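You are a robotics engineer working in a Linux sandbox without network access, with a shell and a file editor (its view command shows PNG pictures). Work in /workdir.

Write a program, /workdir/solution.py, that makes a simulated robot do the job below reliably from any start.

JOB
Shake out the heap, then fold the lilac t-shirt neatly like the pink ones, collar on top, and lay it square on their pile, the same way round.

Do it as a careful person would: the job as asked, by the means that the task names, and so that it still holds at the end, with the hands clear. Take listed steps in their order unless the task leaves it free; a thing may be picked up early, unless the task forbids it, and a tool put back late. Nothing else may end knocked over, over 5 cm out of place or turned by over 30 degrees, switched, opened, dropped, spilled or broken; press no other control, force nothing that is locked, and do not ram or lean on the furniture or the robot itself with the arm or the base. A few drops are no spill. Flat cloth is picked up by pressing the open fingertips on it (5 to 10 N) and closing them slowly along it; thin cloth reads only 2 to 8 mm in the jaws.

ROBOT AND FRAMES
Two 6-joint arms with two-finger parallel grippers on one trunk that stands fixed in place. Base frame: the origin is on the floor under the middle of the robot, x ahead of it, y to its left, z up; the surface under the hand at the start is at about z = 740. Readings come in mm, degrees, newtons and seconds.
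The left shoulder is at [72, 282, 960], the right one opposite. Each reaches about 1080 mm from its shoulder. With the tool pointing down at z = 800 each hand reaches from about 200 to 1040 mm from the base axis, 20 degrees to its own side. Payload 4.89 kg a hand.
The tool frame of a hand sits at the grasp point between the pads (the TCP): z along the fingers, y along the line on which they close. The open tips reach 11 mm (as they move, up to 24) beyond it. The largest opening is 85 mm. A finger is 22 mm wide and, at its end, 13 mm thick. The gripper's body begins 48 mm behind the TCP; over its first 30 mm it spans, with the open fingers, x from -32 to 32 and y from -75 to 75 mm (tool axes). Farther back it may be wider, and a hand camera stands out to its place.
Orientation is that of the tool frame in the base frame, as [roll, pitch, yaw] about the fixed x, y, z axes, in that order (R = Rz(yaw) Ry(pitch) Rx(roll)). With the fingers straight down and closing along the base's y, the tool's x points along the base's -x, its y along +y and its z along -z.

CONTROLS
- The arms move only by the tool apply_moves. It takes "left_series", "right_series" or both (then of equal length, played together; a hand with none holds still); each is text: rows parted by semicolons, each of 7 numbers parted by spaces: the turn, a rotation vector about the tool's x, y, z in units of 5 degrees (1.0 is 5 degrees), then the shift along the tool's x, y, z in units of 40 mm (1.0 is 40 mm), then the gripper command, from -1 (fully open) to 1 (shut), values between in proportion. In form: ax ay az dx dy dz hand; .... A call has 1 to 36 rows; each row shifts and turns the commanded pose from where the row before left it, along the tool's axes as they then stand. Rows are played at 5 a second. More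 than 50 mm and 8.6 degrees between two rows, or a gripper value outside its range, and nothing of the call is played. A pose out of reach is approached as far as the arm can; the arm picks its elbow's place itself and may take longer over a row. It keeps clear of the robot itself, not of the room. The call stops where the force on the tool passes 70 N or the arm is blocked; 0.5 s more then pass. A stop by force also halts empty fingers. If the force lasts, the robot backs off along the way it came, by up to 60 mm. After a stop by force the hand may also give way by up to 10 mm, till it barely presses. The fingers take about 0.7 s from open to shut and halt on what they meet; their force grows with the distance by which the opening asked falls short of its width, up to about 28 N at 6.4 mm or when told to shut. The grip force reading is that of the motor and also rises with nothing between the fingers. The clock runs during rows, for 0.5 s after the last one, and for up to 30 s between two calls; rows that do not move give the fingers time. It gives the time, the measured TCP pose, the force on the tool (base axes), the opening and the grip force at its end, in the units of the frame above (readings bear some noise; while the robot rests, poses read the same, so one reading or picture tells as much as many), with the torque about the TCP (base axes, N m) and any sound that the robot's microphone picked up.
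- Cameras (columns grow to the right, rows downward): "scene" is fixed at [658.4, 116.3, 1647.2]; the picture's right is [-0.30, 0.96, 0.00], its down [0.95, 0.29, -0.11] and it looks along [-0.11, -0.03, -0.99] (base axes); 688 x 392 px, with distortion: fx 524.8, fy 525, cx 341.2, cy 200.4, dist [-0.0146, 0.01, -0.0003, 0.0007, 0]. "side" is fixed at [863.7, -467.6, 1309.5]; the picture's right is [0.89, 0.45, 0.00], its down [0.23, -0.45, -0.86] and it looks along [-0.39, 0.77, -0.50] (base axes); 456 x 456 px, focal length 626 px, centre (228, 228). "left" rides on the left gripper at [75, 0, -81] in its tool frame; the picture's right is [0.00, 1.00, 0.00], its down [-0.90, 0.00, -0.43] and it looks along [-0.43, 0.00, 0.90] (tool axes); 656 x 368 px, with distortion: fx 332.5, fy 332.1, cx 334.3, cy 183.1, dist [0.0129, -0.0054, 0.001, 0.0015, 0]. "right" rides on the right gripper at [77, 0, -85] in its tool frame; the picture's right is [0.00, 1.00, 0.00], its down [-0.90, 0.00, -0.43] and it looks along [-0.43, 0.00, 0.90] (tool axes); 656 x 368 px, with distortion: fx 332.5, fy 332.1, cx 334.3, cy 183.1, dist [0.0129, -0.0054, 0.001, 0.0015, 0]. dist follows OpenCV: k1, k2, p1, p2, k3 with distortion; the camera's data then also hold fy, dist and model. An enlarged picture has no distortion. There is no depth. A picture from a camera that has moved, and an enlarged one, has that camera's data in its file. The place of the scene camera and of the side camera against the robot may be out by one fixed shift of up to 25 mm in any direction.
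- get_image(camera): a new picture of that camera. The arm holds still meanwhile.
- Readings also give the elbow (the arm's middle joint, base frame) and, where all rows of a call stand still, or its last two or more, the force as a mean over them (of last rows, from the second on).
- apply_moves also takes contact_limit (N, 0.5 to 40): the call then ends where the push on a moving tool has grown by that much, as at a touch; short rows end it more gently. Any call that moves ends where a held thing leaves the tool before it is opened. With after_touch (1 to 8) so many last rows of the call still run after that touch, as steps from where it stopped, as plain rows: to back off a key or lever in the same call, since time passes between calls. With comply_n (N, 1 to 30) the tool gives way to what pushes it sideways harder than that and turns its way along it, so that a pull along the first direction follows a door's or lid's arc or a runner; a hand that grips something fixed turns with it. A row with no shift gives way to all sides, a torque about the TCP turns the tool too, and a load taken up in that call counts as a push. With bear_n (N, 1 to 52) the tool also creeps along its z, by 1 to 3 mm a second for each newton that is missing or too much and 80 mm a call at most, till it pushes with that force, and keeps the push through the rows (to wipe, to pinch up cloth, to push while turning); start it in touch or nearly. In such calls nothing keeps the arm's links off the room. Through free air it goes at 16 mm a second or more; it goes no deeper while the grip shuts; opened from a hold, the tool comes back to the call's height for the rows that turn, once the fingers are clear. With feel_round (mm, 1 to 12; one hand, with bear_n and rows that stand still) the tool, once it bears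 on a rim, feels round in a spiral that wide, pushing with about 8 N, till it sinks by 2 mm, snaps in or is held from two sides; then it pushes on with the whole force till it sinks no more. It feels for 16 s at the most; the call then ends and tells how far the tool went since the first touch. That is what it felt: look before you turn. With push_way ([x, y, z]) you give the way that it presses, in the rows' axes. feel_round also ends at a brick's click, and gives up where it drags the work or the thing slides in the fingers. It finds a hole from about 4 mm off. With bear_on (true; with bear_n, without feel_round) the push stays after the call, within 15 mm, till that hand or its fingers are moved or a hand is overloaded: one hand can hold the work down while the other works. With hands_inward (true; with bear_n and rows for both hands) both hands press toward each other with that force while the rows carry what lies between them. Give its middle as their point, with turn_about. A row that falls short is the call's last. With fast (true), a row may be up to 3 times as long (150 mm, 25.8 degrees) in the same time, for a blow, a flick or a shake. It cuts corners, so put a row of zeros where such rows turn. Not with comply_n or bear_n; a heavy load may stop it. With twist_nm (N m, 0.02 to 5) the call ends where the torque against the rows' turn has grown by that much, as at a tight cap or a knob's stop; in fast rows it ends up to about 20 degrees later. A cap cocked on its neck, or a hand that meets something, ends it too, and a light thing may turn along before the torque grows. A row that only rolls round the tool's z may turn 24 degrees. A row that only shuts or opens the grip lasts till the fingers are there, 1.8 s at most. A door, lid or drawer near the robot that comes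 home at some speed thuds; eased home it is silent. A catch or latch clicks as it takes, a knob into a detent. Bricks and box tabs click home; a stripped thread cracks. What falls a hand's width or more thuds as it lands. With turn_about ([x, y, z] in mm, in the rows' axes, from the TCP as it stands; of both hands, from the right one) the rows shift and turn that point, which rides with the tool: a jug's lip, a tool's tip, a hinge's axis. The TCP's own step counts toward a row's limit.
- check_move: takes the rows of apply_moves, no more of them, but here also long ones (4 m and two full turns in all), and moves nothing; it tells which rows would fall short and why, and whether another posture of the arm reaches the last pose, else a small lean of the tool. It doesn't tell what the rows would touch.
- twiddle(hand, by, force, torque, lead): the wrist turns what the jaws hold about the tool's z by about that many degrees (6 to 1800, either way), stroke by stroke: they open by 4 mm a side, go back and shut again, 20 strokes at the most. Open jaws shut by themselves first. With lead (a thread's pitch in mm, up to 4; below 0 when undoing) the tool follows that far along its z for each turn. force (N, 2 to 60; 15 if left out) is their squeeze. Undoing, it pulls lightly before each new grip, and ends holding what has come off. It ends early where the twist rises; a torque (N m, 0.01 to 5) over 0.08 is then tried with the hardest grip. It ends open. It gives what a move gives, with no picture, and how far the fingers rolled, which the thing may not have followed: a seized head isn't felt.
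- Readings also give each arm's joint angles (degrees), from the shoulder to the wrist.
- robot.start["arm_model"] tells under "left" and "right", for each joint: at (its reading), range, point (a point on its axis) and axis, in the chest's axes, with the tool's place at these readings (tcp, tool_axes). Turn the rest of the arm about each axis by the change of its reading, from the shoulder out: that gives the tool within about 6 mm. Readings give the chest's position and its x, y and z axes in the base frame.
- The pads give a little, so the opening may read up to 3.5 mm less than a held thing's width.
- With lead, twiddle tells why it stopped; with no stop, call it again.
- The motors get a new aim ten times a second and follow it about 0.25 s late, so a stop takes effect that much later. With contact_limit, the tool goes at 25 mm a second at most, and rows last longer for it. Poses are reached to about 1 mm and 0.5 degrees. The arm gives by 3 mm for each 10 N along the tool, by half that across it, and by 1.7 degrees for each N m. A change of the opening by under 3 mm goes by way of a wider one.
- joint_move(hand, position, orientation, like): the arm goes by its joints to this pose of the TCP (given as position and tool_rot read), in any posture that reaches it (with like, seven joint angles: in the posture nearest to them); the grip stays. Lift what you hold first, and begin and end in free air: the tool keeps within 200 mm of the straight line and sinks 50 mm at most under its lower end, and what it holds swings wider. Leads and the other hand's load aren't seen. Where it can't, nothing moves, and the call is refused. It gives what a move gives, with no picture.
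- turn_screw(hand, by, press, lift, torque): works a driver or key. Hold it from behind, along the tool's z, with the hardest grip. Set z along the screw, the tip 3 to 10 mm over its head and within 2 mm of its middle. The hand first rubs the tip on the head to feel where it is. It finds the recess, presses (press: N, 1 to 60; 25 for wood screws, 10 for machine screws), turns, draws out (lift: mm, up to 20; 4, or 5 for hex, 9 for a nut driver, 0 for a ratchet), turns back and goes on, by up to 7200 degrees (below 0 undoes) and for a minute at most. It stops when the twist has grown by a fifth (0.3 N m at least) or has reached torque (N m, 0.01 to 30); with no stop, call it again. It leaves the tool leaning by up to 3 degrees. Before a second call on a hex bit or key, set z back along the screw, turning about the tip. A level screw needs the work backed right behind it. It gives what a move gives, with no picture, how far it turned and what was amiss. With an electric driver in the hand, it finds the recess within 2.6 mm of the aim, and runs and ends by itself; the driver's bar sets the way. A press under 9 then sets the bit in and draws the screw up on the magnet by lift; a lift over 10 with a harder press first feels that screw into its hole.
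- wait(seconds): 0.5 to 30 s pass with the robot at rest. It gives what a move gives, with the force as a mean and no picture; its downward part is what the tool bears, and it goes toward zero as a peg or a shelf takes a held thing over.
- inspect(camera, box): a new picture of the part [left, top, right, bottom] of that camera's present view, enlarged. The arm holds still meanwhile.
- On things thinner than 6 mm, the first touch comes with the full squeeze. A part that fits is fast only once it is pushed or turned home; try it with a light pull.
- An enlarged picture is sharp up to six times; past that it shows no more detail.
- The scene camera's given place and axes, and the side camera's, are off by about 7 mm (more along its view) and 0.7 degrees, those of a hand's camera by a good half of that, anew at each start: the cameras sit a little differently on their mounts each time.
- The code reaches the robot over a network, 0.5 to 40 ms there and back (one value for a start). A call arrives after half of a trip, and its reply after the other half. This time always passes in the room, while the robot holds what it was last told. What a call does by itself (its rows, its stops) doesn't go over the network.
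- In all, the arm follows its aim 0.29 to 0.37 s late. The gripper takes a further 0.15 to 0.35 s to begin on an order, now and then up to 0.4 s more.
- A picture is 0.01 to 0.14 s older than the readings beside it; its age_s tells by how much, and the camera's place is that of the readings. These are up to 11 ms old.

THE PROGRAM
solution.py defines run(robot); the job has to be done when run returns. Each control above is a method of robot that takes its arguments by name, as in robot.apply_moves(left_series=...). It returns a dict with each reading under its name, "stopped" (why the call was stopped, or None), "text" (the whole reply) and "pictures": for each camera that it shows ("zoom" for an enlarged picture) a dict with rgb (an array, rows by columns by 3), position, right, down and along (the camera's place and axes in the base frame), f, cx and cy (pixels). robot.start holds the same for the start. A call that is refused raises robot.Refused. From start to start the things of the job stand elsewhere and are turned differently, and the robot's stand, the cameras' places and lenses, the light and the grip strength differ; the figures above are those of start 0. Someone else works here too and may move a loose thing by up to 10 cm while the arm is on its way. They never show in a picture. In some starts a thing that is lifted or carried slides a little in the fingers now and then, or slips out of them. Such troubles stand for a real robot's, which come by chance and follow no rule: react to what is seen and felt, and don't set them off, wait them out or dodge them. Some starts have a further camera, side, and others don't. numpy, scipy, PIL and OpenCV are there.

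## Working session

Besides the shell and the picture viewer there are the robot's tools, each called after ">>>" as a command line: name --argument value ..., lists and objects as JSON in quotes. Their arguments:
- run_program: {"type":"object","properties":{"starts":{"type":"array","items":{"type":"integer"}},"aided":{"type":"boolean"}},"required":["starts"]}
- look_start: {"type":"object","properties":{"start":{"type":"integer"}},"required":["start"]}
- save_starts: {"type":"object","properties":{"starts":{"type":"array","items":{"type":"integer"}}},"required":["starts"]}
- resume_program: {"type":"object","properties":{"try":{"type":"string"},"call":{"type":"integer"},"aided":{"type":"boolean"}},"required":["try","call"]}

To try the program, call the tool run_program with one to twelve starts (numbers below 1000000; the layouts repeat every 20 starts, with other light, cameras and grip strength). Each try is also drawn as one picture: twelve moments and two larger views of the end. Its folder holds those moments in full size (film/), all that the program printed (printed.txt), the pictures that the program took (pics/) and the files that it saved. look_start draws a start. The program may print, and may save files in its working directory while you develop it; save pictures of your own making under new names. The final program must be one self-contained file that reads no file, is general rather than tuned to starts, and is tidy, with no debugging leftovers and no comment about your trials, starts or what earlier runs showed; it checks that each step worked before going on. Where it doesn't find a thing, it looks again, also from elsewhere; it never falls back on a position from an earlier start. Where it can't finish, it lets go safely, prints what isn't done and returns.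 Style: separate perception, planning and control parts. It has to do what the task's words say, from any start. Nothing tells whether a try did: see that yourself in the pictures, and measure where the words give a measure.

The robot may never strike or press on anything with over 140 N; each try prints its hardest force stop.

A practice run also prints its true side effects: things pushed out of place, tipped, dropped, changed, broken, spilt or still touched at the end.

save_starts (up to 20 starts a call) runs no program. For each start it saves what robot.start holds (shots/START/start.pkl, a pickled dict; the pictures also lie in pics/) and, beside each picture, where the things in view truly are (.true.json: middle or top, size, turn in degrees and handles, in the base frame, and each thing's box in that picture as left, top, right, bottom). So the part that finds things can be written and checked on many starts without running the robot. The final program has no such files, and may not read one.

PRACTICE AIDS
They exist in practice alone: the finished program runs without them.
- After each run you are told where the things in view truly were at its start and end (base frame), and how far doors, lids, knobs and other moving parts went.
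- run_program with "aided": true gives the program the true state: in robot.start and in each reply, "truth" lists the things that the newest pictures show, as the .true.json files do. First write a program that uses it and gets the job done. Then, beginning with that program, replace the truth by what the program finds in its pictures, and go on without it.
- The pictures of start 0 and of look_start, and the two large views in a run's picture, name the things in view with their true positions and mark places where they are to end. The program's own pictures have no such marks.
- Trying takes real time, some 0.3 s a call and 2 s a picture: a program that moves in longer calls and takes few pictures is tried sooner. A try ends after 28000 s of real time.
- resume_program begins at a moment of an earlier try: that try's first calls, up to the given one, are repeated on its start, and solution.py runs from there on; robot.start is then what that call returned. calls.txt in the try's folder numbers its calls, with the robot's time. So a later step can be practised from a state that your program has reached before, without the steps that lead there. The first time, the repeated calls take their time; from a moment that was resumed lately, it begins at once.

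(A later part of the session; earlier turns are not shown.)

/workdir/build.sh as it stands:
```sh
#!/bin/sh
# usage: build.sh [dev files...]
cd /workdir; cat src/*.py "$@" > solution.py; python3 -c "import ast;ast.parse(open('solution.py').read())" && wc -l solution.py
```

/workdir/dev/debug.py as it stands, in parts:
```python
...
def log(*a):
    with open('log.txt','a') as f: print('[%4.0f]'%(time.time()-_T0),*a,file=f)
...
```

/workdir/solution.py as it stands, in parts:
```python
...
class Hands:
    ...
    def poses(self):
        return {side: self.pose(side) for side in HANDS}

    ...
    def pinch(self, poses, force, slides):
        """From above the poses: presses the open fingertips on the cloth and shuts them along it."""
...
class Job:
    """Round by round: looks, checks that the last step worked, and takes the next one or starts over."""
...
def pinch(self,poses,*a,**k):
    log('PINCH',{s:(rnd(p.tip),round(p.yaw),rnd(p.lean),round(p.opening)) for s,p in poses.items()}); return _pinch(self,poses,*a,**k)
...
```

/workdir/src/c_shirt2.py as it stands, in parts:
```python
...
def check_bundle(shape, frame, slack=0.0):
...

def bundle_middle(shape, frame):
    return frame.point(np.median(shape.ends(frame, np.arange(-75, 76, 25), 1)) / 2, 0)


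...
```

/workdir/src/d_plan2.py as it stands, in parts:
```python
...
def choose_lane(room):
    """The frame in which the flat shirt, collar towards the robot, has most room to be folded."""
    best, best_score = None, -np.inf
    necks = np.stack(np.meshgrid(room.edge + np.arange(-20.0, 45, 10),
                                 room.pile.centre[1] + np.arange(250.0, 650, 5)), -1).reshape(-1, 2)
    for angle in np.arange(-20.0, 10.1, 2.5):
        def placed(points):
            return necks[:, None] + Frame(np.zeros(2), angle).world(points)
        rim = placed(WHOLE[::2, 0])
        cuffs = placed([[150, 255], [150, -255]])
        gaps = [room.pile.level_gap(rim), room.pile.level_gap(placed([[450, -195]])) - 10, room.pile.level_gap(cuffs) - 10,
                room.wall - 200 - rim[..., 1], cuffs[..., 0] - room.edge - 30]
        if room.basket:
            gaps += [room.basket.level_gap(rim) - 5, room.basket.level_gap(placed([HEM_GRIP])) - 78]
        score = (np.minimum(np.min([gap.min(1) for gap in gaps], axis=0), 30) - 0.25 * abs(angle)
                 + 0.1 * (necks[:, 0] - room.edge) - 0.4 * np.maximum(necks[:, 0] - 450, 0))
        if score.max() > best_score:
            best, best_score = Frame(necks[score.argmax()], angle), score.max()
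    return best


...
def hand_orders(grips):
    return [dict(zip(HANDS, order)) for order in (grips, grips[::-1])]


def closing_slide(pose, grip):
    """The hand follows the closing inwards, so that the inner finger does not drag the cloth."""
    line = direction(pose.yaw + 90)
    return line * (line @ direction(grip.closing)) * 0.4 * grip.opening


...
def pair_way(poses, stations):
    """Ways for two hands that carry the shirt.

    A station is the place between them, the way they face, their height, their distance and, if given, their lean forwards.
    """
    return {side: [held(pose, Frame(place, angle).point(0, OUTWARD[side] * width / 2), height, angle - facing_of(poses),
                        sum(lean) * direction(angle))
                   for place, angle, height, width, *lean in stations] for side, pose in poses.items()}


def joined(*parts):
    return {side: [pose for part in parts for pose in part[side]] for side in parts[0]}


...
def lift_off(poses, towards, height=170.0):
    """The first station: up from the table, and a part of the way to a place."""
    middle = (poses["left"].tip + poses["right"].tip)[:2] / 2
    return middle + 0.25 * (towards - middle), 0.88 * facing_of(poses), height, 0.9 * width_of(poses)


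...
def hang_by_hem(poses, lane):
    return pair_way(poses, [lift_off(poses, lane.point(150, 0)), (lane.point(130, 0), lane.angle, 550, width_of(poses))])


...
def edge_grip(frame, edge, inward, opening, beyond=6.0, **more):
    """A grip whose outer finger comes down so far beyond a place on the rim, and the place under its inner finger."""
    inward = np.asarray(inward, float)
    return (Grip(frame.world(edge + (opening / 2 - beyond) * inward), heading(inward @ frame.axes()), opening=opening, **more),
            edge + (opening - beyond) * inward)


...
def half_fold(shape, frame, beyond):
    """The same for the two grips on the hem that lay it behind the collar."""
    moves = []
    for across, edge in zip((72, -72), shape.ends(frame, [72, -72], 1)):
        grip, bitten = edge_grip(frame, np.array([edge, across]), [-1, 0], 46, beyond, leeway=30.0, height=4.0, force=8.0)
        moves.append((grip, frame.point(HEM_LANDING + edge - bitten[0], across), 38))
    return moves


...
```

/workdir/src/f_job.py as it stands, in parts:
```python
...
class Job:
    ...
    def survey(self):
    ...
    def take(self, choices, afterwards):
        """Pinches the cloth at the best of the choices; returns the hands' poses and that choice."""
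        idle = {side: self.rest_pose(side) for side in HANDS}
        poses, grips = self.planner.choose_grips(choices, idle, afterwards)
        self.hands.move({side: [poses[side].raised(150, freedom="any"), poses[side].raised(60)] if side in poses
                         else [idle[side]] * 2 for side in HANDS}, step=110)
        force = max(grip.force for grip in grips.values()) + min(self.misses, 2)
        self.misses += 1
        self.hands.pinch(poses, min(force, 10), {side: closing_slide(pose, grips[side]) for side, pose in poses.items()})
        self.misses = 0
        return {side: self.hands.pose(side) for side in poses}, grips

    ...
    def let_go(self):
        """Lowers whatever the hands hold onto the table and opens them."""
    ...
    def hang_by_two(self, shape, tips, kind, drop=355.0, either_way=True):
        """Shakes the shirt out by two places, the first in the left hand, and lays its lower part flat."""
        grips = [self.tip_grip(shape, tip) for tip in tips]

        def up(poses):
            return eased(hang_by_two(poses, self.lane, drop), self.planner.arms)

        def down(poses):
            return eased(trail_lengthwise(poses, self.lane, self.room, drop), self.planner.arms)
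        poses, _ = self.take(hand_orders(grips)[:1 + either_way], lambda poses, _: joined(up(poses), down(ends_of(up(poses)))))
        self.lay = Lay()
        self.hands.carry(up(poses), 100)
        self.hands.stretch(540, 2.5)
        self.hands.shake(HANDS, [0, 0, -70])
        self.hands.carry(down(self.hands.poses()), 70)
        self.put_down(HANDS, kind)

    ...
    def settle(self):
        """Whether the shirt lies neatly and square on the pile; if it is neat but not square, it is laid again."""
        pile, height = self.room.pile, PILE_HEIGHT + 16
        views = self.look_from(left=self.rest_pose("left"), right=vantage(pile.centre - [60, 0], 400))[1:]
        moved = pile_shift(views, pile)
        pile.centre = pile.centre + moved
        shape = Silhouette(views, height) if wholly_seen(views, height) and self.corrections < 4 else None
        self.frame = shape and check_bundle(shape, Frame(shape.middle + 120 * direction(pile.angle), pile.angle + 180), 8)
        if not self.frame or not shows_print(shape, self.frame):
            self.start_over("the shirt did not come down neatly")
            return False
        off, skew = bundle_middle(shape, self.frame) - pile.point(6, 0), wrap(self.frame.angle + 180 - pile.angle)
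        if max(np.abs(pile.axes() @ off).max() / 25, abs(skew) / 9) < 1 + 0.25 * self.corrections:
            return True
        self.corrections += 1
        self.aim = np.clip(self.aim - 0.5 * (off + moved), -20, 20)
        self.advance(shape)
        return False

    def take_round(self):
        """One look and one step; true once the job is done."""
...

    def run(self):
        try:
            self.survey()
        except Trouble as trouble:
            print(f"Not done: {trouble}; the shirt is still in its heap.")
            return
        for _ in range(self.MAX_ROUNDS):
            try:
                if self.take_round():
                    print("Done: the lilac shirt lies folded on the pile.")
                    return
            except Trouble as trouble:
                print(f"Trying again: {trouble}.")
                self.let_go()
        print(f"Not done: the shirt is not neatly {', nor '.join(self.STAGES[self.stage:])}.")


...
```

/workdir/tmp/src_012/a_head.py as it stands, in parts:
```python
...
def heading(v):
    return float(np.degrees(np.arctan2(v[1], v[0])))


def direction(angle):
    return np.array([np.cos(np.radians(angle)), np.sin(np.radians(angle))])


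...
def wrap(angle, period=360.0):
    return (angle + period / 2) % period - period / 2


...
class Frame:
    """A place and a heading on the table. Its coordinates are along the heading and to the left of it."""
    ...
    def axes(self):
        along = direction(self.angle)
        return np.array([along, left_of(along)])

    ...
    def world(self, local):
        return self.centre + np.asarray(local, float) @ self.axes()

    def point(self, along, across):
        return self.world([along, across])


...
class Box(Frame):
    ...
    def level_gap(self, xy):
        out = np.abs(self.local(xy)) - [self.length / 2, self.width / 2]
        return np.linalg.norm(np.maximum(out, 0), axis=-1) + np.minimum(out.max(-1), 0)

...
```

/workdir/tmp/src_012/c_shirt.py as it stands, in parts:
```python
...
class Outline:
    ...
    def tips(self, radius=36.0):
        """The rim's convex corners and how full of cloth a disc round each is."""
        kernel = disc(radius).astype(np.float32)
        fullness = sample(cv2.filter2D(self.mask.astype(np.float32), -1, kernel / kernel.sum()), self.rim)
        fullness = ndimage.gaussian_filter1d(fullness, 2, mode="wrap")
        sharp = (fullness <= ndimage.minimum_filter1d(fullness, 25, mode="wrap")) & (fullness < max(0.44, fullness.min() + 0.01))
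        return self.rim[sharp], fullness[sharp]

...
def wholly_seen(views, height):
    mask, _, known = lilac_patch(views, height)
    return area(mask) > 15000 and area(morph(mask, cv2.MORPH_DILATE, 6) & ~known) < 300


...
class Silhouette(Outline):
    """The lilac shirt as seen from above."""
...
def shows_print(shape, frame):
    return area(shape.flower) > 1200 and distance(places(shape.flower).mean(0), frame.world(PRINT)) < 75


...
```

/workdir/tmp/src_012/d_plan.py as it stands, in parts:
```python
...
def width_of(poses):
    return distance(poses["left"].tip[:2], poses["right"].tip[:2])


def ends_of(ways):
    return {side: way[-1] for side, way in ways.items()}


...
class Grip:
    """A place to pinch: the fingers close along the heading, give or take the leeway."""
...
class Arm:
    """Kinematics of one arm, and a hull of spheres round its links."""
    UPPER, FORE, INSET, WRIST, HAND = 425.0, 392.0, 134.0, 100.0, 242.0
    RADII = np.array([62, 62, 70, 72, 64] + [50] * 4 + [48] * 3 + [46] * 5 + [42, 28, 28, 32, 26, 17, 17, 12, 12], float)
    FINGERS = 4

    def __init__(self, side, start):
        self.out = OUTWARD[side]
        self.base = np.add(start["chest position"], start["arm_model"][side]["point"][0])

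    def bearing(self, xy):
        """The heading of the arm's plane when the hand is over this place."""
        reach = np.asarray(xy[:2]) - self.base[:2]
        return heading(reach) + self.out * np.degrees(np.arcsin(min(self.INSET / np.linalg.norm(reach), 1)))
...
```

```bash
cd /workdir && cat src/e_control.py dev/wrap.py dev/debug.py; cat dev/mockall.sh
```

```text
# --------------------------------------------------------------------------
# Control
# --------------------------------------------------------------------------

class Hands:
    """Plays planned ways on the robot and keeps its latest readings."""
    MAX_ROWS = 36

    def __init__(self, robot, planner):
        self.robot, self.planner, self.reading = robot, planner, robot.start
        self.asked = {side: 0.0 if self.opening(side) < 18 else self.opening(side) for side in HANDS}
        self.yaws = {side: planner.arms[side].bearing(robot.start[side + "_position"])
                     + OUTWARD[side] * robot.start[side + "_joint angles"][6] for side in HANDS}
        self.balance = {}

    def opening(self, side):
        return min(float(self.reading[side + "_opening"]), FULL_OPENING)

    def force(self, side):
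        return np.array(self.reading[side + "_ft_force"], float)

    def _frame(self, side):
        return (np.array(self.reading[side + "_position"], float),
                Rotation.from_euler("xyz", self.reading[side + "_tool_rot"], degrees=True))

    def pose(self, side):
        position, rotation = self._frame(side)
        yaw, lean = yaw_and_lean(rotation)
        yaw = self.yaws[side] + wrap(yaw - self.yaws[side])
        return Pose(position + TIP * rotation.apply(UP), yaw, lean, self.asked[side])

    def poses(self):
        return {side: self.pose(side) for side in HANDS}

    def _rows(self, side, poses):
        position, rotation = self._frame(side)
        rows = []
        for pose in poses:
            turned = pose.rotation()
            target = pose.tip - TIP * turned.apply(UP)
            turn = np.degrees((rotation.inv() * turned).as_rotvec()) / 5
            shift = rotation.inv().apply(target - position) / 40
            grip = np.clip(1 - 2 * pose.opening / FULL_OPENING, -1, 1)
            rows.append(" ".join(f"{value:.4f}" for value in (*turn, *shift, grip)))
            position, rotation = target, turned
        return "; ".join(rows)

    def play(self, tracks, **options):
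        """One pose a row for each hand; raises Trouble where the robot stops short."""
        for first in range(0, max(map(len, tracks.values()), default=0), self.MAX_ROWS):
            part = {side: poses[first:first + self.MAX_ROWS] for side, poses in tracks.items()}
            try:
                self.reading = self.robot.apply_moves(
                    **{side + "_series": self._rows(side, poses) for side, poses in part.items()}, **options)
            except self.robot.Refused as refusal:
                raise Trouble(f"a move was refused: {refusal}") from None
            for side, poses in part.items():
                self.asked[side] = poses[-1].opening
                self.yaws[side] = (self.planner.arms[side].bearing(self.reading[side + "_position"])
                                   + OUTWARD[side] * self.reading[side + "_joint angles"][6])
            if "contact_limit" in options:
                return
            if self.reading["stopped"]:
                raise Trouble(f"a move stopped: {self.reading['stopped']}")
            if "bear_n" not in options and any(distance(self.pose(side).tip, poses[-1].tip) > 25
                                               for side, poses in part.items()):
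                raise Trouble("a move fell short")

    @staticmethod
    def _tracks(ways, moving, step):
        """The ways cut into rows of at most step mm; the last row is cut in two, so that the hands ease to a stop."""
        tracks = {side: [] for side in moving}
        for index in range(1, len(ways[moving[0]])):
            pairs = {side: ways[side][index - 1:index + 1] for side in moving}
            count = 1
            for a, b in pairs.values():
                turn = np.degrees((a.rotation().inv() * b.rotation()).magnitude())
                length = distance(a.tip, b.tip) + np.radians(distance(a.lean, b.lean)) * TIP
                count = max(count, int(np.ceil(max(length / step, turn / (20 if step > 44 else 7.5)) - 0.05)))
            marks = [*range(1, count), *[count - 0.3] * (index == len(ways[moving[0]]) - 1), count]
            for side, (a, b) in pairs.items():
                tracks[side] += [a.between(b, mark / count) for mark in marks]
        return tracks

    def _in_reach(self, tracks):
        """Asks the robot whether it would get through the rows."""
        stride = max(map(len, tracks.values())) // self.MAX_ROWS + 1
        try:
            reply = self.robot.check_move(**{side + "_series": self._rows(side, poses[::-stride][::-1])
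                                             for side, poses in tracks.items()})
        except self.robot.Refused:
            return True
        return all(float(gap) < 12 for gap in re.findall(r"short by ([\d.]+) mm", reply["text"]))

    def move(self, goals, step=90.0):
        """Takes hands through their lists of goals, in rows of at most step mm."""
        for caution, order in itertools.product((0.0, 25.0, 50.0), itertools.permutations(goals)):
            self.planner.caution = caution
            ways, _ = self.planner.plan(self.poses(), {side: goals[side] for side in order})
            self.planner.caution = 0.0
            tracks = self._tracks(ways, list(goals), step)
            if self.planner.rate(ways, list(goals), 1.25) <= self.planner.LIMIT and self._in_reach(tracks):
                return self.play(tracks, **({"fast": True} if step > 44 else {}))
        raise Unreachable("there is no clear way for the arms")

    def holds(self, side):
        return self.asked[side] == 0 and self.opening(side) > 0.8

    def check_hold(self, sides):
        for side in sides:
            if not self.holds(side):
                raise Trouble(f"the {side} hand has no hold of the shirt")

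    def carry(self, goals, step=80.0):
        self.move(goals, step)
        self.check_hold(goals)

    def pinch(self, poses, force, slides):
        """From above the poses: presses the open fingertips on the cloth and shuts them along it."""
        self.move({side: [pose.raised(3)] for side, pose in poses.items()}, step=30)
        now = self.poses()
        self.play({side: [replace(now[side], tip=now[side].tip + share * np.r_[slides[side], 0],
                                  opening=(1 - share) * now[side].opening)
                          for share in (0, 0, 0, 0, 0, 0.33, 0.67, 1, 1, 1)] for side in poses}, bear_n=force)
        self.check_hold(poses)

    def shake(self, sides, stroke):
        now = self.poses()
        self.play({side: [replace(now[side], tip=now[side].tip + share * np.asarray(stroke))
                          for share in (1, 1, 0, 0, 1, 1, 0, 0)] for side in sides}, fast=True)
        self.check_hold(sides)

    def stretch(self, widest, pull):
        """Draws the hands apart till the cloth between them is taut."""
        now = self.poses()
        apart = unit(now["left"].tip - now["right"].tip)
        steps = np.arange(6.0, (widest - width_of(now)) / 2, 6.0)
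        if len(steps):
            self.play({side: [replace(now[side], tip=now[side].tip + OUTWARD[side] * step * apart) for step in steps]
                       for side in HANDS}, contact_limit=pull)
            self.check_hold(HANDS)

    def release(self, sides):
        """Opens the fingers a little, then wider as they draw back along themselves."""
        now = self.poses()
        self.play({side: [replace(now[side], tip=now[side].tip - back * now[side].rotation().apply(UP),
                                  opening=max(opening, now[side].opening))
                          for back, opening in ((0, 22), (12, 32), (40, 45))] for side in sides})

    def look(self, side):
        reply = self.robot.get_image(camera=side)
        picture = reply["pictures"][side]
        view = View(picture, finger_mask(picture, self.reading, side))
        if side not in self.balance:
            self.balance[side] = colour_balance(view)
        return replace(view, balance=self.balance[side])

def _traced(cls,name,show=None):
    f=getattr(cls,name)
    def g(self,*a,**k):
        log('>>',name,*([show(*a,**k)] if show else []))
        try: return f(self,*a,**k)
        except Trouble as e:
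            log('!!',name,type(e).__name__,e); raise
    g.__name__=name; setattr(cls,name,g)
for _m in ('survey','hang_by_one','fold','place','let_go'): _traced(Job,_m)
_traced(Job,'hang_by_two',lambda shape,tips,kind,*a:(kind,*a))
_traced(Job,'hang_by_hem',lambda f,c,*a:a)
_traced(Job,'start_over',lambda r:r)
_views=[]; _J=[]
_look=Hands.look
def look(self,side,*a,**k):
    v=_look(self,side,*a,**k); _views.append(v); return v
Hands.look=look
def _state(self):
    return dict(room={k:(getattr(v,'__dict__',v)) for k,v in self.room.__dict__.items()},lane=self.lane.__dict__,lay=self.lay.__dict__,stage=self.stage,frame=self.frame and self.frame.__dict__)
_sil=Silhouette.__init__
def sil(self,views,height):
    J=_J[0]; dump_views('ov',views,**_state(J)); _sil(self,views,height)
    log('stage',J.stage,'area %.0f flower %.0f'%(self.area,area(self.flower)),'pile',rnd(J.room.pile.centre),'%.1f'%J.room.pile.angle,rnd([J.room.pile.length,J.room.pile.width]),'lane',rnd(J.lane.centre))
Silhouette.__init__=sil
def _checked(name,alongs):
    f=globals()[name]
    def g(shape,frame,*a):
        out=f(shape,frame,*a); F=out or (frame if name=='check_first_side' else centred(shape,frame,alongs)[0])
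        log('CHECK',name,bool(out),'L',rnd(shape.breadths(F,alongs[::2],1)),'R',rnd(shape.breadths(F,alongs[::2],-1)),'ends',rnd(shape.ends(F,np.arange(-75,76,25),1)),'area',int(shape.area))
        return out or (F if LENIENT else None)
    globals()[name]=g
for _n,_a in (('check_first_side',STRIP),('check_second_side',STRIP),('check_bundle',BUNDLE)): _checked(_n,_a)
_settle=Job.settle
def settle(self):
    out=_settle(self); log('SETTLE',out,'aim',rnd(self.aim)); return out
Job.settle=settle
_pinch=Hands.pinch
def pinch(self,poses,*a,**k):
    log('PINCH',{s:(rnd(p.tip),round(p.yaw),rnd(p.lean),round(p.opening)) for s,p in poses.items()}); return _pinch(self,poses,*a,**k)
Hands.pinch=pinch
def snap(rb):
    rb.get_image(camera='side' if 'side' in rb.start['pictures'] else 'scene'); log('snap',rb.n)
_carry=Hands.carry
def carry(self,*a,**k):
    try: return _carry(self,*a,**k)
    finally:
        if _J[0].stage>0 or _J[0].frame: snap(self.robot)
Hands.carry=carry
_round=Job.take_round
def take_round(self):
    if time.time()-_T0>BUDGET and self.stage==0 or LENIENT and (self.corrections>1 or _J[1:]): raise SystemError('budget')
    out=_round(self)
    return out
Job.take_round=take_round
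_so=Job.start_over
def start_over(self,r):
    if LENIENT and self.stage==4: _J.append(1)
    _so(self,r)
Job.start_over=start_over
LENIENT=False; BUDGET=3300
def run(robot):
    rb=Spy(robot)
    try:
        J=Job(rb); _J.append(J); J.run(); log('DONE'); print('t=%.0f'%rb.clock)
    except Exception as e:
        log('END',traceback.format_exc()); print('ended t=%.0f'%rb.clock,type(e).__name__,e)

# ---- development only ----
import time, pickle, traceback
_T0=time.time(); _N=[0]
def log(*a):
    with open('log.txt','a') as f: print('[%4.0f]'%(time.time()-_T0),*a,file=f)
def rnd(a): return np.round(np.asarray(a,float)).astype(int).tolist()
class Spy:
    def __init__(s,r): s.r=r; s.truth=None; s.start=r.start; s.Refused=r.Refused; s.n=0; s.clock=r.start['clock']
    def __getattr__(s,name):
        fn=getattr(s.r,name)
        def call(**kw):
            t=time.time()
            try: L=fn(**kw)
            except s.r.Refused as e: log('REFUSED',name,e); raise
            s.n+=1
            if name=='apply_moves':
                k=[v for a,v in kw.items() if a.endswith('series')][0].count(';')+1
                extra=[l for l in L['text'].split('\n') if not l.startswith(('clock','left_','right_','chest','left joints','right joints'))]
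                log('#%d t=%.1f (+%.1f, %.0fs) %d rows'%(s.n,L['clock'],L['clock']-s.clock,time.time()-t,k),{a:v for a,v in kw.items() if not a.endswith('series')} or '',
                    *['| %s %s f%s o%.1f g%.0f'%(h[0].upper(),rnd(L[h+'_position']),rnd(L[h+'_ft_force']),L[h+'_opening'],L[h+'_grasp_force']) for h in HANDS if h+'_series' in kw],*extra)
                s.clock=L['clock']
                if L['stopped'] and 'contact_limit' not in kw: log('STOP',{h:(rnd(L[h+'_tool_rot']),rnd(L[h+'_joint angles'])) for h in HANDS},kw)
            if L.get('truth'): s.truth=L['truth']
            return L
        return call
def dump(name,obj):
    _N[0]+=1
    with open('%02d_%s.pkl'%(_N[0],name),'wb') as f: pickle.dump(obj,f)
    log('dump %02d_%s'%(_N[0],name))
def dump_views(name,views,**more):
    dump(name,dict(views=[(v.picture,np.packbits(v.hidden),v.balance) for v in views],**more))
cd /workdir; export OMP_NUM_THREADS=1 OPENBLAS_NUM_THREADS=1
python3 dev/mock.py ${1:-0} 0 1 2 3 4 5 6 7 8 9 > tmp/o1 2>&1 & python3 dev/mock.py ${1:-0} 10 11 12 13 14 15 16 17 18 19 > tmp/o2 2>&1; wait; cat tmp/o1 tmp/o2 | cut -c1-330
```

```bash
cd /workdir && cat src/*.py > tmp/all.py && awk 'length>120{print FILENAME":"FNR": "length}' src/*.py; python3 - <<'E'
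import ast,re,collections
s=open('tmp/all.py').read(); t=ast.parse(s)
names=[]
for n in ast.walk(t):
    if isinstance(n,(ast.FunctionDef,ast.ClassDef)): names.append(n.name)
for n in t.body:
    if isinstance(n,ast.Assign):
        for x in ast.walk(n.targets[0]):
            if isinstance(x,ast.Name): names.append(x.id)
for n in ast.walk(t):
    if isinstance(n,ast.ClassDef):
        for b in n.body:
            if isinstance(b,ast.Assign):
                for x in ast.walk(b.targets[0]):
                    if isinstance(x,ast.Name): names.append(x.id)
for n in sorted(set(names)):
    c=len(re.findall(r'\b'+n+r'\b',s))
    if c<2: print('unused',n)
# unused args
for f in ast.walk(t):
    if isinstance(f,ast.FunctionDef):
        used={x.id for x in ast.walk(f) if isinstance(x,ast.Name)}
        for a in f.args.args:
            if a.arg not in used and a.arg not in('self','_'): print('unused arg',f.name,a.arg)
E
python3 -c "import pyflakes" ; python3 -c "import pycodestyle"; cat dev/mock.py | head -150; nproc; ls runs | tail -5; df -h /workdir | tail -1
```

```text
src/c_shirt.py:53: 129
src/d_plan.py:78: 121
src/d_plan2.py:22: 123
src/d_plan2.py:76: 124
src/d_plan2.py:126: 121
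src/d_plan2.py:138: 127
src/d_plan2.py:157: 122
src/f_job.py:105: 121
src/f_job.py:157: 127
src/f_job.py:271: 122
exec(open('dev/lib.py').read())
import time,traceback,copy
class Fake:
    class Refused(Exception): pass
    def __init__(s,n):
        s.start=pickle.load(open(f'shots/{n}/start.pkl','rb')); s.r={k:v for k,v in s.start.items() if k!='pictures'}; s.t=0; s.rng=np.random.default_rng(0)
        s.arms={h:Arm(h,s.start) for h in HANDS}; s.yaw={h:0. for h in HANDS}
    def check_move(s,**k): return {'text':'every row is in reach'}
    def apply_moves(s,left_series=None,right_series=None,fast=False,**k):
        r=dict(s.r); cut=None; lost=None; P=float(os.environ.get('P',0))
        shut=[h for h,ser in (('left',left_series),('right',right_series)) if ser and float(ser.split()[-1])==1 and s.r[h+'_opening']>1]
        if shut and s.rng.random()<P*(2 if 'bear_n' in k else 1):
            lost=s.rng.choice(shut)
            if 'bear_n' not in k: cut=s.rng.integers(1,(left_series or right_series).count(';')+2)
        for h,ser in (('left',left_series),('right',right_series)):
            if not ser: continue
            p=np.array(r[h+'_position'],float); R=Rotation.from_euler('xyz',r[h+'_tool_rot'],degrees=True)
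            rows=[np.array(x.split(),float) for x in ser.split(';')]; assert len(rows)<=36; rows=rows[:cut]
            for v in rows:
                m=3 if fast else 1
                assert np.linalg.norm(v[:3])*5<=8.6*m and np.linalg.norm(v[3:6])*40<=50*m,(v,fast)
                p=p+R.apply(v[3:6]*40); R=R*Rotation.from_rotvec(np.radians(v[:3]*5))
                s.yaw[h]+=wrap(yaw_and_lean(R)[0]-s.yaw[h])
            if 'bear_n' in k: p=p+R.apply([0,0,5])
            r[h+'_position']=p; r[h+'_tool_rot']=R.as_euler('xyz',degrees=True); r[h+'_opening']=0. if h==lost or v[6]==1 and s.r[h+'_opening']<1 else max((1-v[6])*42.5,2.5)
            j=list(r[h+'_joint angles']); j[6]=OUTWARD[h]*(s.yaw[h]-s.arms[h].bearing(p)); r[h+'_joint angles']=j
        s.t+=0.5+0.2*len(rows)+(2 if 'bear_n' in k else 0)+(1 if len(rows)==1 else 0); r['stopped']='slip' if cut else None; s.r=r; return r
def fake_shape(poly,flower=None):
    m=cv2.fillPoly(np.zeros(MAP_X.shape,np.uint8),[np.array([px(p) for p in poly])],1)>0
    s=Silhouette.__new__(Silhouette); Outline.__init__(s,m); s.middle=places(m).mean(0); s.stitched=np.zeros_like(m); f=np.zeros(m.shape,np.uint8)
    if flower is not None: cv2.circle(f,px(flower),24,1,-1)
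    s.flower=f>0; return s
def full(half): half=np.array(half,float); return np.vstack([half,half[::-1]*[1,-1]])
FOLD=[NAPE,NECK,(19,106),(470,104)]; TUCK=[NAPE,NECK,SHOULDER,(80,215),(190,215),ARMPIT,HEM]
def trial(n,seed,spread):
    rng=np.random.default_rng(seed); rb=Fake(n); rb.rng=rng; J=Job(rb); room=true_room(n); J.room.__dict__.update(room.__dict__); J.lane=choose_lane(room)
    J.survey=lambda:None; J.hands.look=lambda side:None; J.MAX_ROUNDS=int(os.environ.get('N',14))
    st={'last':None,'up':rng.random()<0.5,'redo':rng.random()<0.4}; logs=[]
    if not spread: st.update(last='hang_by_hem',redo=False); J.lay=Lay('hem',{'left':0})
    def wrapm(name):
        f=getattr(J,name)
        def g(*a,**k):
            try: out=f(*a,**k)
            except Trouble as e:
                fr=traceback.extract_tb(e.__traceback__); logs.append(f'FAIL-{name}{J.stage}@{fr[1].lineno}'+('(held)' if any(J.hands.holds(h) for h in HANDS) else '')); raise
            logs.append(name.replace('hang_by_','')+(':'+J.lay.kind if name=='hang_by_two' else ''))
            st['last']=name; st[name]=st.get(name,0)+1; return out
        setattr(J,name,g)
    for m in ('hang_by_one','hang_by_two','hang_by_hem','fold','place'): wrapm(m)
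    def so(r): logs.append('STARTOVER'); raise SystemError
    J.start_over=so
    def overview():
        x,y=max(room.edge+80,420),J.lane.point(200,0)[1]
        J.look_from(left=vantage((room.edge+150,room.wall-270),460),right=vantage(room.pile.centre-[100,0],420))
        J.look_from(**{side:vantage((x,y+135*OUTWARD[side]),490,-3) for side in HANDS})
        L=J.lane; last=st['last']; g=J.lay.ends; fl=None
        jit=Frame(L.centre+rng.uniform(-1,1,2)*[10,18]+[6,-5],L.angle+rng.uniform(-3,3)) if 'jit' not in st else st['jit']
        if last is None or not g: poly=[np.array([room.edge+230,room.wall-490])+direction(a)*rng.uniform(80,135) for a in range(0,360,30)]
        elif last=='hang_by_one':
            top=np.array([room.edge+290,room.wall-690]); F=Frame(g['left'],heading(top-g['left'])); D=distance(top,g['left'])-30
            poly=F.world([(-15,-12),(-15,12),(D-120,110),(D,rng.uniform(-80,80)),(D-100,-110)])
        elif last=='hang_by_two' and J.lay.kind=='two':
            sd=rng.choice([-1,1]); P=mirrored([NAPE,NECK,SHOULDER,CUFF_TOP,CUFF_LOW,ARMPIT,HEM,(150,-240),CUFF_TOP*[1,-1],SHOULDER*[1,-1],NECK*[1,-1]],sd)
            a,b=P[6],P[8]; F=Frame(np.zeros(2),-sd*90-heading(a-b)); F.centre=(g['left']+g['right'])/2-F.world((a+b)/2); poly=F.world(P); fl=F.world(PRINT) if st['up'] else None
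        elif last=='hang_by_two':
            F=Frame(L.point(350-465,L.local((g['left']+g['right'])/2)[1]+rng.uniform(-15,15)),L.angle); poly=F.world(full([(130,250),CUFF_LOW,ARMPIT,HEM])); fl=F.point(170,0) if rng.random()<0.15 else None
        elif last=='hang_by_hem':
            if st['redo']: st['redo']=False; poly=jit.world(full(TUCK[:-1]+[(430,174)])); fl=jit.point(170,0) if rng.random()<0.5 else None
            else: poly=jit.world(full(TUCK)); st['jit']=jit
        elif J.stage<3: poly=jit.world(np.vstack([FOLD,np.array(TUCK if J.stage==1 else FOLD,float)[::-1]*[1,-1]]))
        else: poly=jit.world(full([NAPE,NECK,(19,106),(238,106)]))
        return fake_shape(poly,fl)
    J.overview=overview
    def settle():
        P=room.pile; J.look_from(left=J.rest_pose("left"),right=vantage(P.centre-[60,0],400))
        if st['place']>1: raise SystemError
        J.frame=Frame(P.point(120,25),P.angle+180); J.advance(fake_shape(J.frame.world(full([NAPE,NECK,(19,106),(238,106)]))))
    J.settle=settle
    t=time.time()
    import io,contextlib
    try:
        with contextlib.redirect_stdout(io.StringIO()) as out: J.run()
    except SystemError: pass
    print(n,'e%d lane %d,%d,%.0f'%(room.edge,J.lane.centre[0]-room.edge,J.lane.centre[1],J.lane.angle),'t=%.0f cpu %.0f'%(rb.t,time.time()-t),*logs,set(out.getvalue().split('\n'))-{''} or '',flush=True)
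if __name__=='__main__':
    for n in map(int,sys.argv[2:]): trial(n,n+100*int(sys.argv[1]),not os.environ.get('FOLD'))
2
014_start7719
014_start7800
014_start7906
014_start8008
014_start8111
/dev/vda        252G  2.5G   79G   4% /Traceback (most recent call last):
  File "<string>", line 1, in <module>
    import pyflakes
ModuleNotFoundError: No module named 'pyflakes'
Traceback (most recent call last):
  File "<string>", line 1, in <module>
    import pycodestyle
ModuleNotFoundError: No module named 'pycodestyle'
```

```bash
cd /workdir && cp -r src tmp/src_014 && python3 - <<'E'
import re
def sub(path,old,new):
    s=open(path).read(); assert s.count(old)==1,(path,old,s.count(old)); open(path,'w').write(s.replace(old,new))
sub('src/c_shirt.py','''        sharp = (fullness <= ndimage.minimum_filter1d(fullness, 25, mode="wrap")) & (fullness < max(0.44, fullness.min() + 0.01))
''','''        sharpest_nearby = fullness <= ndimage.minimum_filter1d(fullness, 25, mode="wrap")
        sharp = sharpest_nearby & (fullness < max(0.44, fullness.min() + 0.01))
''')
sub('src/d_plan.py','''    RADII = np.array([62, 62, 70, 72, 64] + [50] * 4 + [48] * 3 + [46] * 5 + [42, 28, 28, 32, 26, 17, 17, 12, 12], float)
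''','''    RADII = np.array([62, 62, 70, 72, 64] + [50] * 4 + [48] * 3 + [46] * 5
                     + [42, 28, 28, 32, 26, 17, 17, 12, 12], float)
''')
sub('src/d_plan2.py','''        gaps = [room.pile.level_gap(rim), room.pile.level_gap(placed([[450, -195]])) - 10, room.pile.level_gap(cuffs) - 10,
                room.wall - 200 - rim[..., 1], cuffs[..., 0] - room.edge - 30]
''','''        gaps = [room.pile.level_gap(rim), room.pile.level_gap(placed([[450, -195]])) - 10,
                room.pile.level_gap(cuffs) - 10, room.wall - 200 - rim[..., 1], cuffs[..., 0] - room.edge - 30]
''')
sub('src/d_plan2.py','''    A station is the place between them, the way they face, their height, their distance and, if given, their lean forwards.
''','''    A station is the place between them, the way they face, their height, their distance
    and, if given, their lean forwards.
''')
sub('src/d_plan2.py','''    return pair_way(poses, [lift_off(poses, lane.point(150, 0)), (lane.point(130, 0), lane.angle, 550, width_of(poses))])
''','''    """Both hands lift the shirt by its hem till the collar hangs clear."""
    top = (lane.point(130, 0), lane.angle, 550, width_of(poses))
    return pair_way(poses, [lift_off(poses, lane.point(150, 0)), top])
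''')
sub('src/d_plan2.py','''    return (Grip(frame.world(edge + (opening / 2 - beyond) * inward), heading(inward @ frame.axes()), opening=opening, **more),
            edge + (opening - beyond) * inward)
''','''    middle = frame.world(edge + (opening / 2 - beyond) * inward)
    return Grip(middle, heading(inward @ frame.axes()), opening=opening, **more), edge + (opening - beyond) * inward
''')
sub('src/d_plan2.py','''        grip, bitten = edge_grip(frame, np.array([edge, across]), [-1, 0], 46, beyond, leeway=30.0, height=4.0, force=8.0)
''','''        grip, bitten = edge_grip(frame, np.array([edge, across]), [-1, 0], 46, beyond,
                                 leeway=30.0, height=4.0, force=8.0)
''')
sub('src/f_job.py','''        self.hands.pinch(poses, min(force, 10), {side: closing_slide(pose, grips[side]) for side, pose in poses.items()})
''','''        slides = {side: closing_slide(pose, grips[side]) for side, pose in poses.items()}
        self.hands.pinch(poses, min(force, 10), slides)
''')
sub('src/f_job.py','''        poses, _ = self.take(hand_orders(grips)[:1 + either_way], lambda poses, _: joined(up(poses), down(ends_of(up(poses)))))
''','''        poses, _ = self.take(hand_orders(grips)[:1 + either_way],
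                             lambda poses, _: joined(up(poses), down(ends_of(up(poses)))))
''')
sub('src/f_job.py','''        shape = Silhouette(views, height) if wholly_seen(views, height) and self.corrections < 4 else None
        self.frame = shape and check_bundle(shape, Frame(shape.middle + 120 * direction(pile.angle), pile.angle + 180), 8)
''','''        shape = Silhouette(views, height) if wholly_seen(views, height) and self.corrections < 4 else None
        self.frame = shape and check_on_pile(shape, pile)
''')
sub('src/f_job.py','''        if not self.frame or not shows_print(shape, self.frame):
''','''        if not self.frame:
''')
sub('src/c_shirt2.py','''def bundle_middle(''','''def check_on_pile(shape, pile):
    """Still a neat bundle, with the print showing and the collar at the pink ones' end."""
    frame = check_bundle(shape, Frame(shape.middle + 120 * direction(pile.angle), pile.angle + 180), 8)
    return frame if frame and shows_print(shape, frame) else None


def bundle_middle(''')
s=open('src/f_job.py').read()
i=s.index('    def run(self):'); j=s.index('def run(robot):')
s=s[:i]+'''    def work(self):
        """True once the job is done, false where the rounds are used up."""
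        for _ in range(self.MAX_ROUNDS):
            try:
                if self.take_round():
                    return True
            except Trouble as trouble:
                print(f"Trying again: {trouble}.")
                self.let_go()
        return False

    def run(self):
        try:
            self.survey()
            if self.work():
                print("Done: the lilac shirt lies folded on the pile.")
                return
        except Exception as error:
            print(f"Giving up: {error}.")
            self.let_go()
        print(f"Not done: the shirt is not neatly {', nor '.join(self.STAGES[self.stage:])}.")


'''+s[j:]
open('src/f_job.py','w').write(s)
E
awk 'length>120{print FILENAME":"FNR": "length}' src/*.py; ./build.sh; tail -3 src/a_head.py | cat -A | tail -3; grep -n -B3 -A1 '^# ----' solution.py | grep -c '^[0-9]*-$'; cat dev/lib.py | head -20
```

```text
1626 solution.py
        """The height of what cloth lies on at this place."""$
        return self.pile.height if self.pile.level_gap(xy) < 20 else 0.0$
$
26
import glob,pickle,sys,os
for _f in sorted(glob.glob('/workdir/src/*.py')): exec(compile(open(_f).read(),_f,'exec'))
sys.path.insert(0,'/workdir/dev')
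from mont import mont
def loadv(f):
    d=pickle.load(open(f,'rb'))
    if 'views' in d:
        d['views']=[View(p,np.unpackbits(h)[:p['rgb'].shape[0]*p['rgb'].shape[1]].reshape(p['rgb'].shape[:2])>0,b) for p,h,b in d['views']]
    return d
def mosaic(views,h=0):
    acc=np.zeros(MAP_X.shape+(3,),np.float32); n=np.zeros(MAP_X.shape,bool)
    for v in views:
        c,s=v.from_above(h); m=s&~n; acc[m]=c[m]; n|=s
    return np.clip(acc[...,::-1],0,255).astype(np.uint8).copy()
def px(xy,k=1): 
    c=cells(xy); return tuple(int(round(v*k)) for v in (c[1],c[0]))
def drawbox(im,b,col):
    if b is None: return
    P=[b.point(a*b.length/2,c*b.width/2) for a,c in((1,1),(1,-1),(-1,-1),(-1,1))]
    cv2.polylines(im,[np.array([px(p) for p in P])],True,col,1); cv2.line(im,px(b.centre),px(b.point(100,0)),col,1)
```

```bash
cd /workdir && python3 - <<'E'
import glob
for f in sorted(glob.glob('src/*.py')):
    s=open(f).read().strip('\n')+'\n'
    if not f.endswith('a_head.py'): s='\n\n'+s
    open(f,'w').write(s)
s=open('dev/wrap.py').read()
s=s.replace("raise SystemError('budget')","raise Budget('budget')").replace("LENIENT=False; BUDGET=3300","LENIENT=False; BUDGET=6500\nclass Budget(BaseException): pass\n_work=Job.work\ndef work(self):\n    try: return _work(self)\n    except Exception: log('STRAY',traceback.format_exc()); raise\nJob.work=work").replace("except Exception as e:\n        log('END'","except (Exception,Budget) as e:\n        log('END'")
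open('dev/wrap.py','w').write(s)
s=open('dev/mock.py').read()
s=s.replace("SystemError","Stop").replace("class Fake:","class Stop(BaseException): pass\nclass Fake:")
open('dev/mock.py','w').write(s)
E
./build.sh dev/debug.py dev/wrap.py; grep -n -A2 -B4 '^# Perception\|^# Planning\|^# Control\|^# The job' solution.py | head -70; time sh dev/mockall.sh 3
```

```text
1732 solution.py
146-        return self.pile.height if self.pile.level_gap(xy) < 20 else 0.0
147-
148-
149-# --------------------------------------------------------------------------
150:# Perception: pictures seen from above
151-# --------------------------------------------------------------------------
152-
--
277-    return yes & known, known
278-
279-
280-# --------------------------------------------------------------------------
281:# Perception: the room
282-# --------------------------------------------------------------------------
283-
--
354-    return Box(Frame(centre, angle).point(*(low + high) / 2), float(wrap(angle)), length, width, PILE_HEIGHT)
355-
356-
357-# --------------------------------------------------------------------------
358:# Perception: the shirt
359-# --------------------------------------------------------------------------
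360-
--
586-    return [apex, max(mates, key=hem_like)]
587-
588-
589-# --------------------------------------------------------------------------
590:# Perception: checks on the folds. Each gives the shirt's frame, or None.
591-# --------------------------------------------------------------------------
592-
--
659-    return (np.where(high - half > 28, high - half, 0) + np.where(low + half < -28, low + half, 0)) @ pile.axes()
660-
661-
662-# --------------------------------------------------------------------------
663:# Planning: arms
664-# --------------------------------------------------------------------------
665-
--
941-        return min(rated, key=lambda entry: entry[0])[1:]
942-
943-
944-# --------------------------------------------------------------------------
945:# Planning: what to do with the cloth
946-# --------------------------------------------------------------------------
947-
--
1138-                             over_pile(0, 24, 50)]))
1139-
1140-
1141-# --------------------------------------------------------------------------
1142:# Control
1143-# --------------------------------------------------------------------------
1144-
--
1296-        return replace(view, balance=self.balance[side])
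1297-
1298-
1299-# --------------------------------------------------------------------------
1300:# The job
1301-# --------------------------------------------------------------------------
1302-
0 e501 lane -20,125,-15 t=192 cpu 17 one one two:two two:sleeves hem fold fold fold place place 
1 e399 lane 40,202,-15 t=268 cpu 23 one one two:two two:sleeves FAIL-hang_by_hem0@178 FAIL-hang_by_hem0@178 two:sleeves hem two:sleeves hem fold fold fold place place 
2 e397 lane -10,89,-8 t=199 cpu 16 one one two:two two:sleeves hem fold fold fold place place 
3 e350 lane 40,180,-18 t=195 cpu 16 one one two:two two:sleeves hem fold fold fold place place 
4 e450 lane 0,168,-18 t=194 cpu 17 one one two:two two:sleeves hem fold fold fold place place 
5 e400 lane 20,67,-8 t=194 cpu 18 one one two:two two:sleeves hem fold fold fold place place 
6 e450 lane 0,95,-5 t=236 cpu 22 one one two:two two:sleeves hem two:sleeves hem fold fold fold place place 
7 e451 lane 0,151,-5 t=191 cpu 14 one one two:two two:sleeves hem fold fold fold place place 
8 e500 lane -20,94,-2 t=212 cpu 16 one one two:two two:sleeves FAIL-hang_by_hem0@178 FAIL-hang_by_hem0@178 two:sleeves hem fold fold fold place place 
9 e350 lane 20,195,-12 t=237 cpu 17 one one two:two two:sleeves hem two:sleeves hem fold fold fold place place 
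10 e497 lane -20,93,-5 t=192 cpu 18 one one two:two two:sleeves hem fold fold fold place place 
11 e293 lane 30,207,-12 t=193 cpu 14 one one two:two two:sleeves hem fold fold fold place place 
12 e400 lane -20,84,-10 t=260 cpu 21 one one two:two two:sleeves hem two:sleeves FAIL-hang_by_hem0@178 FAIL-hang_by_hem0@178 two:sleeves hem fold fold fold place place 
13 e396 lane 30,112,-10 t=196 cpu 15 one one two:two two:sleeves hem fold fold fold place place 
14 e352 lane 40,162,-5 t=190 cpu 16 one one two:two two:sleeves hem fold fold fold place place 
15 e500 lane -20,96,-8 t=191 cpu 18 one one two:two two:sleeves hem fold fold fold place place 
16 e447 lane -10,153,-12 t=264 cpu 24 one one two:two two:sleeves FAIL-hang_by_hem0@178 FAIL-hang_by_hem0@178 two:sleeves FAIL-hang_by_hem0@178 hem two:sleeves hem fold fold fold place place 
17 e399 lane 10,137,-18 t=246 cpu 20 one one two:two two:sleeves hem two:sleeves hem fold fold fold place place 
18 e400 lane 40,155,-10 t=192 cpu 14 one one two:two two:sleeves hem fold fold fold place place 
19 e450 lane 0,185,-12 t=191 cpu 15 one one two:two two:sleeves hem fold fold fold place place 
real	2m58.491s
user	5m46.442s
sys	0m4.703s
```

>>> run_program --starts '[41,43,45,46,47,49,54,58,48,40,52,56]'

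```text
start 41: the program ran to its end; ended at 294 s after 242 calls; force stops 0; side effects: none; picture: runs/015_start41/film.png
truly, at the start (base frame, mm): lilac t-shirt middle [646.0, 193.0, 772.0]; folded pink t-shirt middle [653.0, -238.0, 771.0], turned -102.0 degrees; folded pink t-shirt middle [662.0, -241.0, 750.0], turned -104.0 degrees; white laundry basket middle [865.0, 519.0, 790.0], turned 172.0 degrees
truly, at the end (base frame, mm): lilac t-shirt middle [634.0, -236.0, 795.0]; folded pink t-shirt middle [653.0, -238.0, 771.0], turned -102.0 degrees; folded pink t-shirt middle [662.0, -241.0, 750.0], turned -104.0 degrees
Done: the lilac shirt lies folded on the pile.
t=294

start 43: the program ran to its end; ended at 212 s after 182 calls; force stops 0; side effects: none; picture: runs/015_start43/film.png
truly, at the start (base frame, mm): lilac t-shirt middle [581.0, 131.0, 772.0]; folded pink t-shirt middle [557.0, -250.0, 771.0], turned -84.0 degrees; folded pink t-shirt middle [569.0, -241.0, 750.0], turned -86.0 degrees; white laundry basket middle [840.0, 473.0, 790.0], turned -170.0 degrees
truly, at the end (base frame, mm): lilac t-shirt middle [540.0, -250.0, 797.0]; folded pink t-shirt middle [557.0, -250.0, 771.0], turned -84.0 degrees; folded pink t-shirt middle [569.0, -241.0, 750.0], turned -86.0 degrees
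Done: the lilac shirt lies folded on the pile.
t=212

start 45: the program ran to its end; ended at 295 s after 241 calls; force stops 0; side effects: none; picture: runs/015_start45/film.png
truly, at the start (base frame, mm): lilac t-shirt middle [611.0, 109.0, 772.0]; white laundry basket middle [784.0, 412.0, 790.0], turned 170.0 degrees; folded pink t-shirt middle [623.0, -353.0, 771.0], turned -84.0 degrees; folded pink t-shirt middle [635.0, -344.0, 750.0], turned -87.0 degrees
truly, at the end (base frame, mm): lilac t-shirt middle [600.0, -357.0, 796.0]; folded pink t-shirt middle [623.0, -353.0, 771.0], turned -84.0 degrees; folded pink t-shirt middle [635.0, -344.0, 750.0], turned -87.0 degrees
Done: the lilac shirt lies folded on the pile.
t=294

start 46: the program ran to its end; ended at 238 s after 201 calls; force stops 0; side effects: none; picture: runs/015_start46/film.png
truly, at the start (base frame, mm): lilac t-shirt middle [674.0, 95.0, 770.0]; white laundry basket middle [850.0, 428.0, 790.0], turned -169.0 degrees; folded pink t-shirt middle [688.0, -320.0, 771.0], turned -85.0 degrees; folded pink t-shirt middle [701.0, -311.0, 750.0], turned -88.0 degrees
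truly, at the end (base frame, mm): lilac t-shirt middle [679.0, -331.0, 795.0]; folded pink t-shirt middle [688.0, -320.0, 771.0], turned -85.0 degrees; folded pink t-shirt middle [701.0, -311.0, 750.0], turned -88.0 degrees
Done: the lilac shirt lies folded on the pile.
t=238

start 47: the program ran to its end; ended at 387 s after 321 calls; force stops 0; side effects: none; picture: runs/015_start47/film.png
truly, at the start (base frame, mm): lilac t-shirt middle [672.0, 198.0, 770.0]; folded pink t-shirt middle [682.0, -244.0, 771.0], turned -72.0 degrees; folded pink t-shirt middle [692.0, -230.0, 750.0], turned -75.0 degrees
truly, at the end (base frame, mm): lilac t-shirt middle [654.0, -244.0, 798.0]; folded pink t-shirt middle [679.0, -241.0, 771.0], turned -72.0 degrees; folded pink t-shirt middle [684.0, -225.0, 750.0], turned -76.0 degrees
Trying again: the right hand has no hold of the shirt.
Trying again: the right hand has no hold of the shirt.
Trying again: the right hand has no hold of the shirt.
Done: the lilac shirt lies folded on the pile.
t=387

start 49: the program ran to its end; ended at 188 s after 161 calls; force stops 0; side effects: none; picture: runs/015_start49/film.png
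truly, at the start (base frame, mm): lilac t-shirt middle [577.0, 193.0, 770.0]; white laundry basket middle [788.0, 486.0, 790.0], turned 171.0 degrees; folded pink t-shirt middle [605.0, -225.0, 771.0], turned -77.0 degrees; folded pink t-shirt middle [616.0, -213.0, 750.0], turned -80.0 degrees
truly, at the end (base frame, mm): lilac t-shirt middle [587.0, -226.0, 795.0]; folded pink t-shirt middle [605.0, -225.0, 771.0], turned -77.0 degrees; folded pink t-shirt middle [616.0, -213.0, 750.0], turned -80.0 degrees
Done: the lilac shirt lies folded on the pile.
t=188

start 54: the program ran to its end; ended at 281 s after 237 calls; force stops 0; side effects: none; picture: runs/015_start54/film.png
truly, at the start (base frame, mm): lilac t-shirt middle [575.0, 206.0, 770.0]; white laundry basket middle [727.0, 527.0, 790.0], turned 171.0 degrees
truly, at the end (base frame, mm): lilac t-shirt middle [634.0, -265.0, 794.0]; folded pink t-shirt middle [628.0, -253.0, 771.0], turned -88.0 degrees; folded pink t-shirt middle [637.0, -248.0, 750.0], turned -90.0 degrees
Done: the lilac shirt lies folded on the pile.
t=281

start 58: the program ran to its end; ended at 234 s after 201 calls; force stops 0; side effects: none; picture: runs/015_start58/film.png
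truly, at the start (base frame, mm): lilac t-shirt middle [642.0, 137.0, 772.0]; folded pink t-shirt middle [632.0, -275.0, 771.0], turned -87.0 degrees; folded pink t-shirt middle [642.0, -269.0, 750.0], turned -90.0 degrees; white laundry basket middle [876.0, 474.0, 790.0], turned 172.0 degrees
truly, at the end (base frame, mm): lilac t-shirt middle [625.0, -270.0, 798.0]; folded pink t-shirt middle [632.0, -275.0, 771.0], turned -87.0 degrees; folded pink t-shirt middle [642.0, -269.0, 750.0], turned -90.0 degrees
Done: the lilac shirt lies folded on the pile.
t=234

start 48: the program ran to its end; ended at 318 s after 261 calls; force stops 0; side effects: none; picture: runs/015_start48/film.png
truly, at the start (base frame, mm): lilac t-shirt middle [747.0, 149.0, 772.0]; folded pink t-shirt middle [750.0, -311.0, 771.0], turned -85.0 degrees; folded pink t-shirt middle [763.0, -303.0, 750.0], turned -88.0 degrees; white laundry basket middle [912.0, 451.0, 790.0], turned -167.0 degrees
truly, at the end (base frame, mm): lilac t-shirt middle [734.0, -312.0, 796.0]; folded pink t-shirt middle [750.0, -311.0, 771.0], turned -85.0 degrees; folded pink t-shirt middle [763.0, -303.0, 750.0], turned -88.0 degrees
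Done: the lilac shirt lies folded on the pile.
t=318

start 40: the program ran to its end; ended at 237 s after 201 calls; force stops 0; side effects: none; picture: runs/015_start40/film.png
truly, at the start (base frame, mm): lilac t-shirt middle [716.0, 115.0, 772.0]; folded pink t-shirt middle [703.0, -290.0, 771.0], turned -96.0 degrees; folded pink t-shirt middle [712.0, -292.0, 750.0], turned -98.0 degrees
truly, at the end (base frame, mm): lilac t-shirt middle [691.0, -282.0, 798.0]; folded pink t-shirt middle [703.0, -290.0, 771.0], turned -96.0 degrees; folded pink t-shirt middle [712.0, -292.0, 750.0], turned -98.0 degrees
Done: the lilac shirt lies folded on the pile.
t=237

start 52: the program ran to its end; ended at 570 s after 454 calls; force stops 0; side effects: none; picture: runs/015_start52/film.png
truly, at the start (base frame, mm): lilac t-shirt middle [638.0, 116.0, 772.0]; folded pink t-shirt middle [626.0, -347.0, 771.0], turned -95.0 degrees; folded pink t-shirt middle [635.0, -348.0, 750.0], turned -97.0 degrees; white laundry basket middle [785.0, 409.0, 790.0], turned 180.0 degrees
truly, at the end (base frame, mm): lilac t-shirt middle [613.0, -351.0, 796.0]; folded pink t-shirt middle [626.0, -347.0, 771.0], turned -95.0 degrees; folded pink t-shirt middle [635.0, -348.0, 750.0], turned -97.0 degrees
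Trying again: the left hand has no hold of the shirt.
Done: the lilac shirt lies folded on the pile.
t=570

start 56: the program ran to its end; ended at 191 s after 162 calls; force stops 0; side effects: none; picture: runs/015_start56/film.png
truly, at the start (base frame, mm): lilac t-shirt middle [692.0, 138.0, 772.0]; folded pink t-shirt middle [674.0, -252.0, 771.0], turned -82.0 degrees; folded pink t-shirt middle [686.0, -241.0, 750.0], turned -85.0 degrees
truly, at the end (base frame, mm): lilac t-shirt middle [652.0, -248.0, 797.0]; folded pink t-shirt middle [675.0, -252.0, 771.0], turned -83.0 degrees; folded pink t-shirt middle [687.0, -242.0, 750.0], turned -85.0 degrees
Done: the lilac shirt lies folded on the pile.
t=191
```

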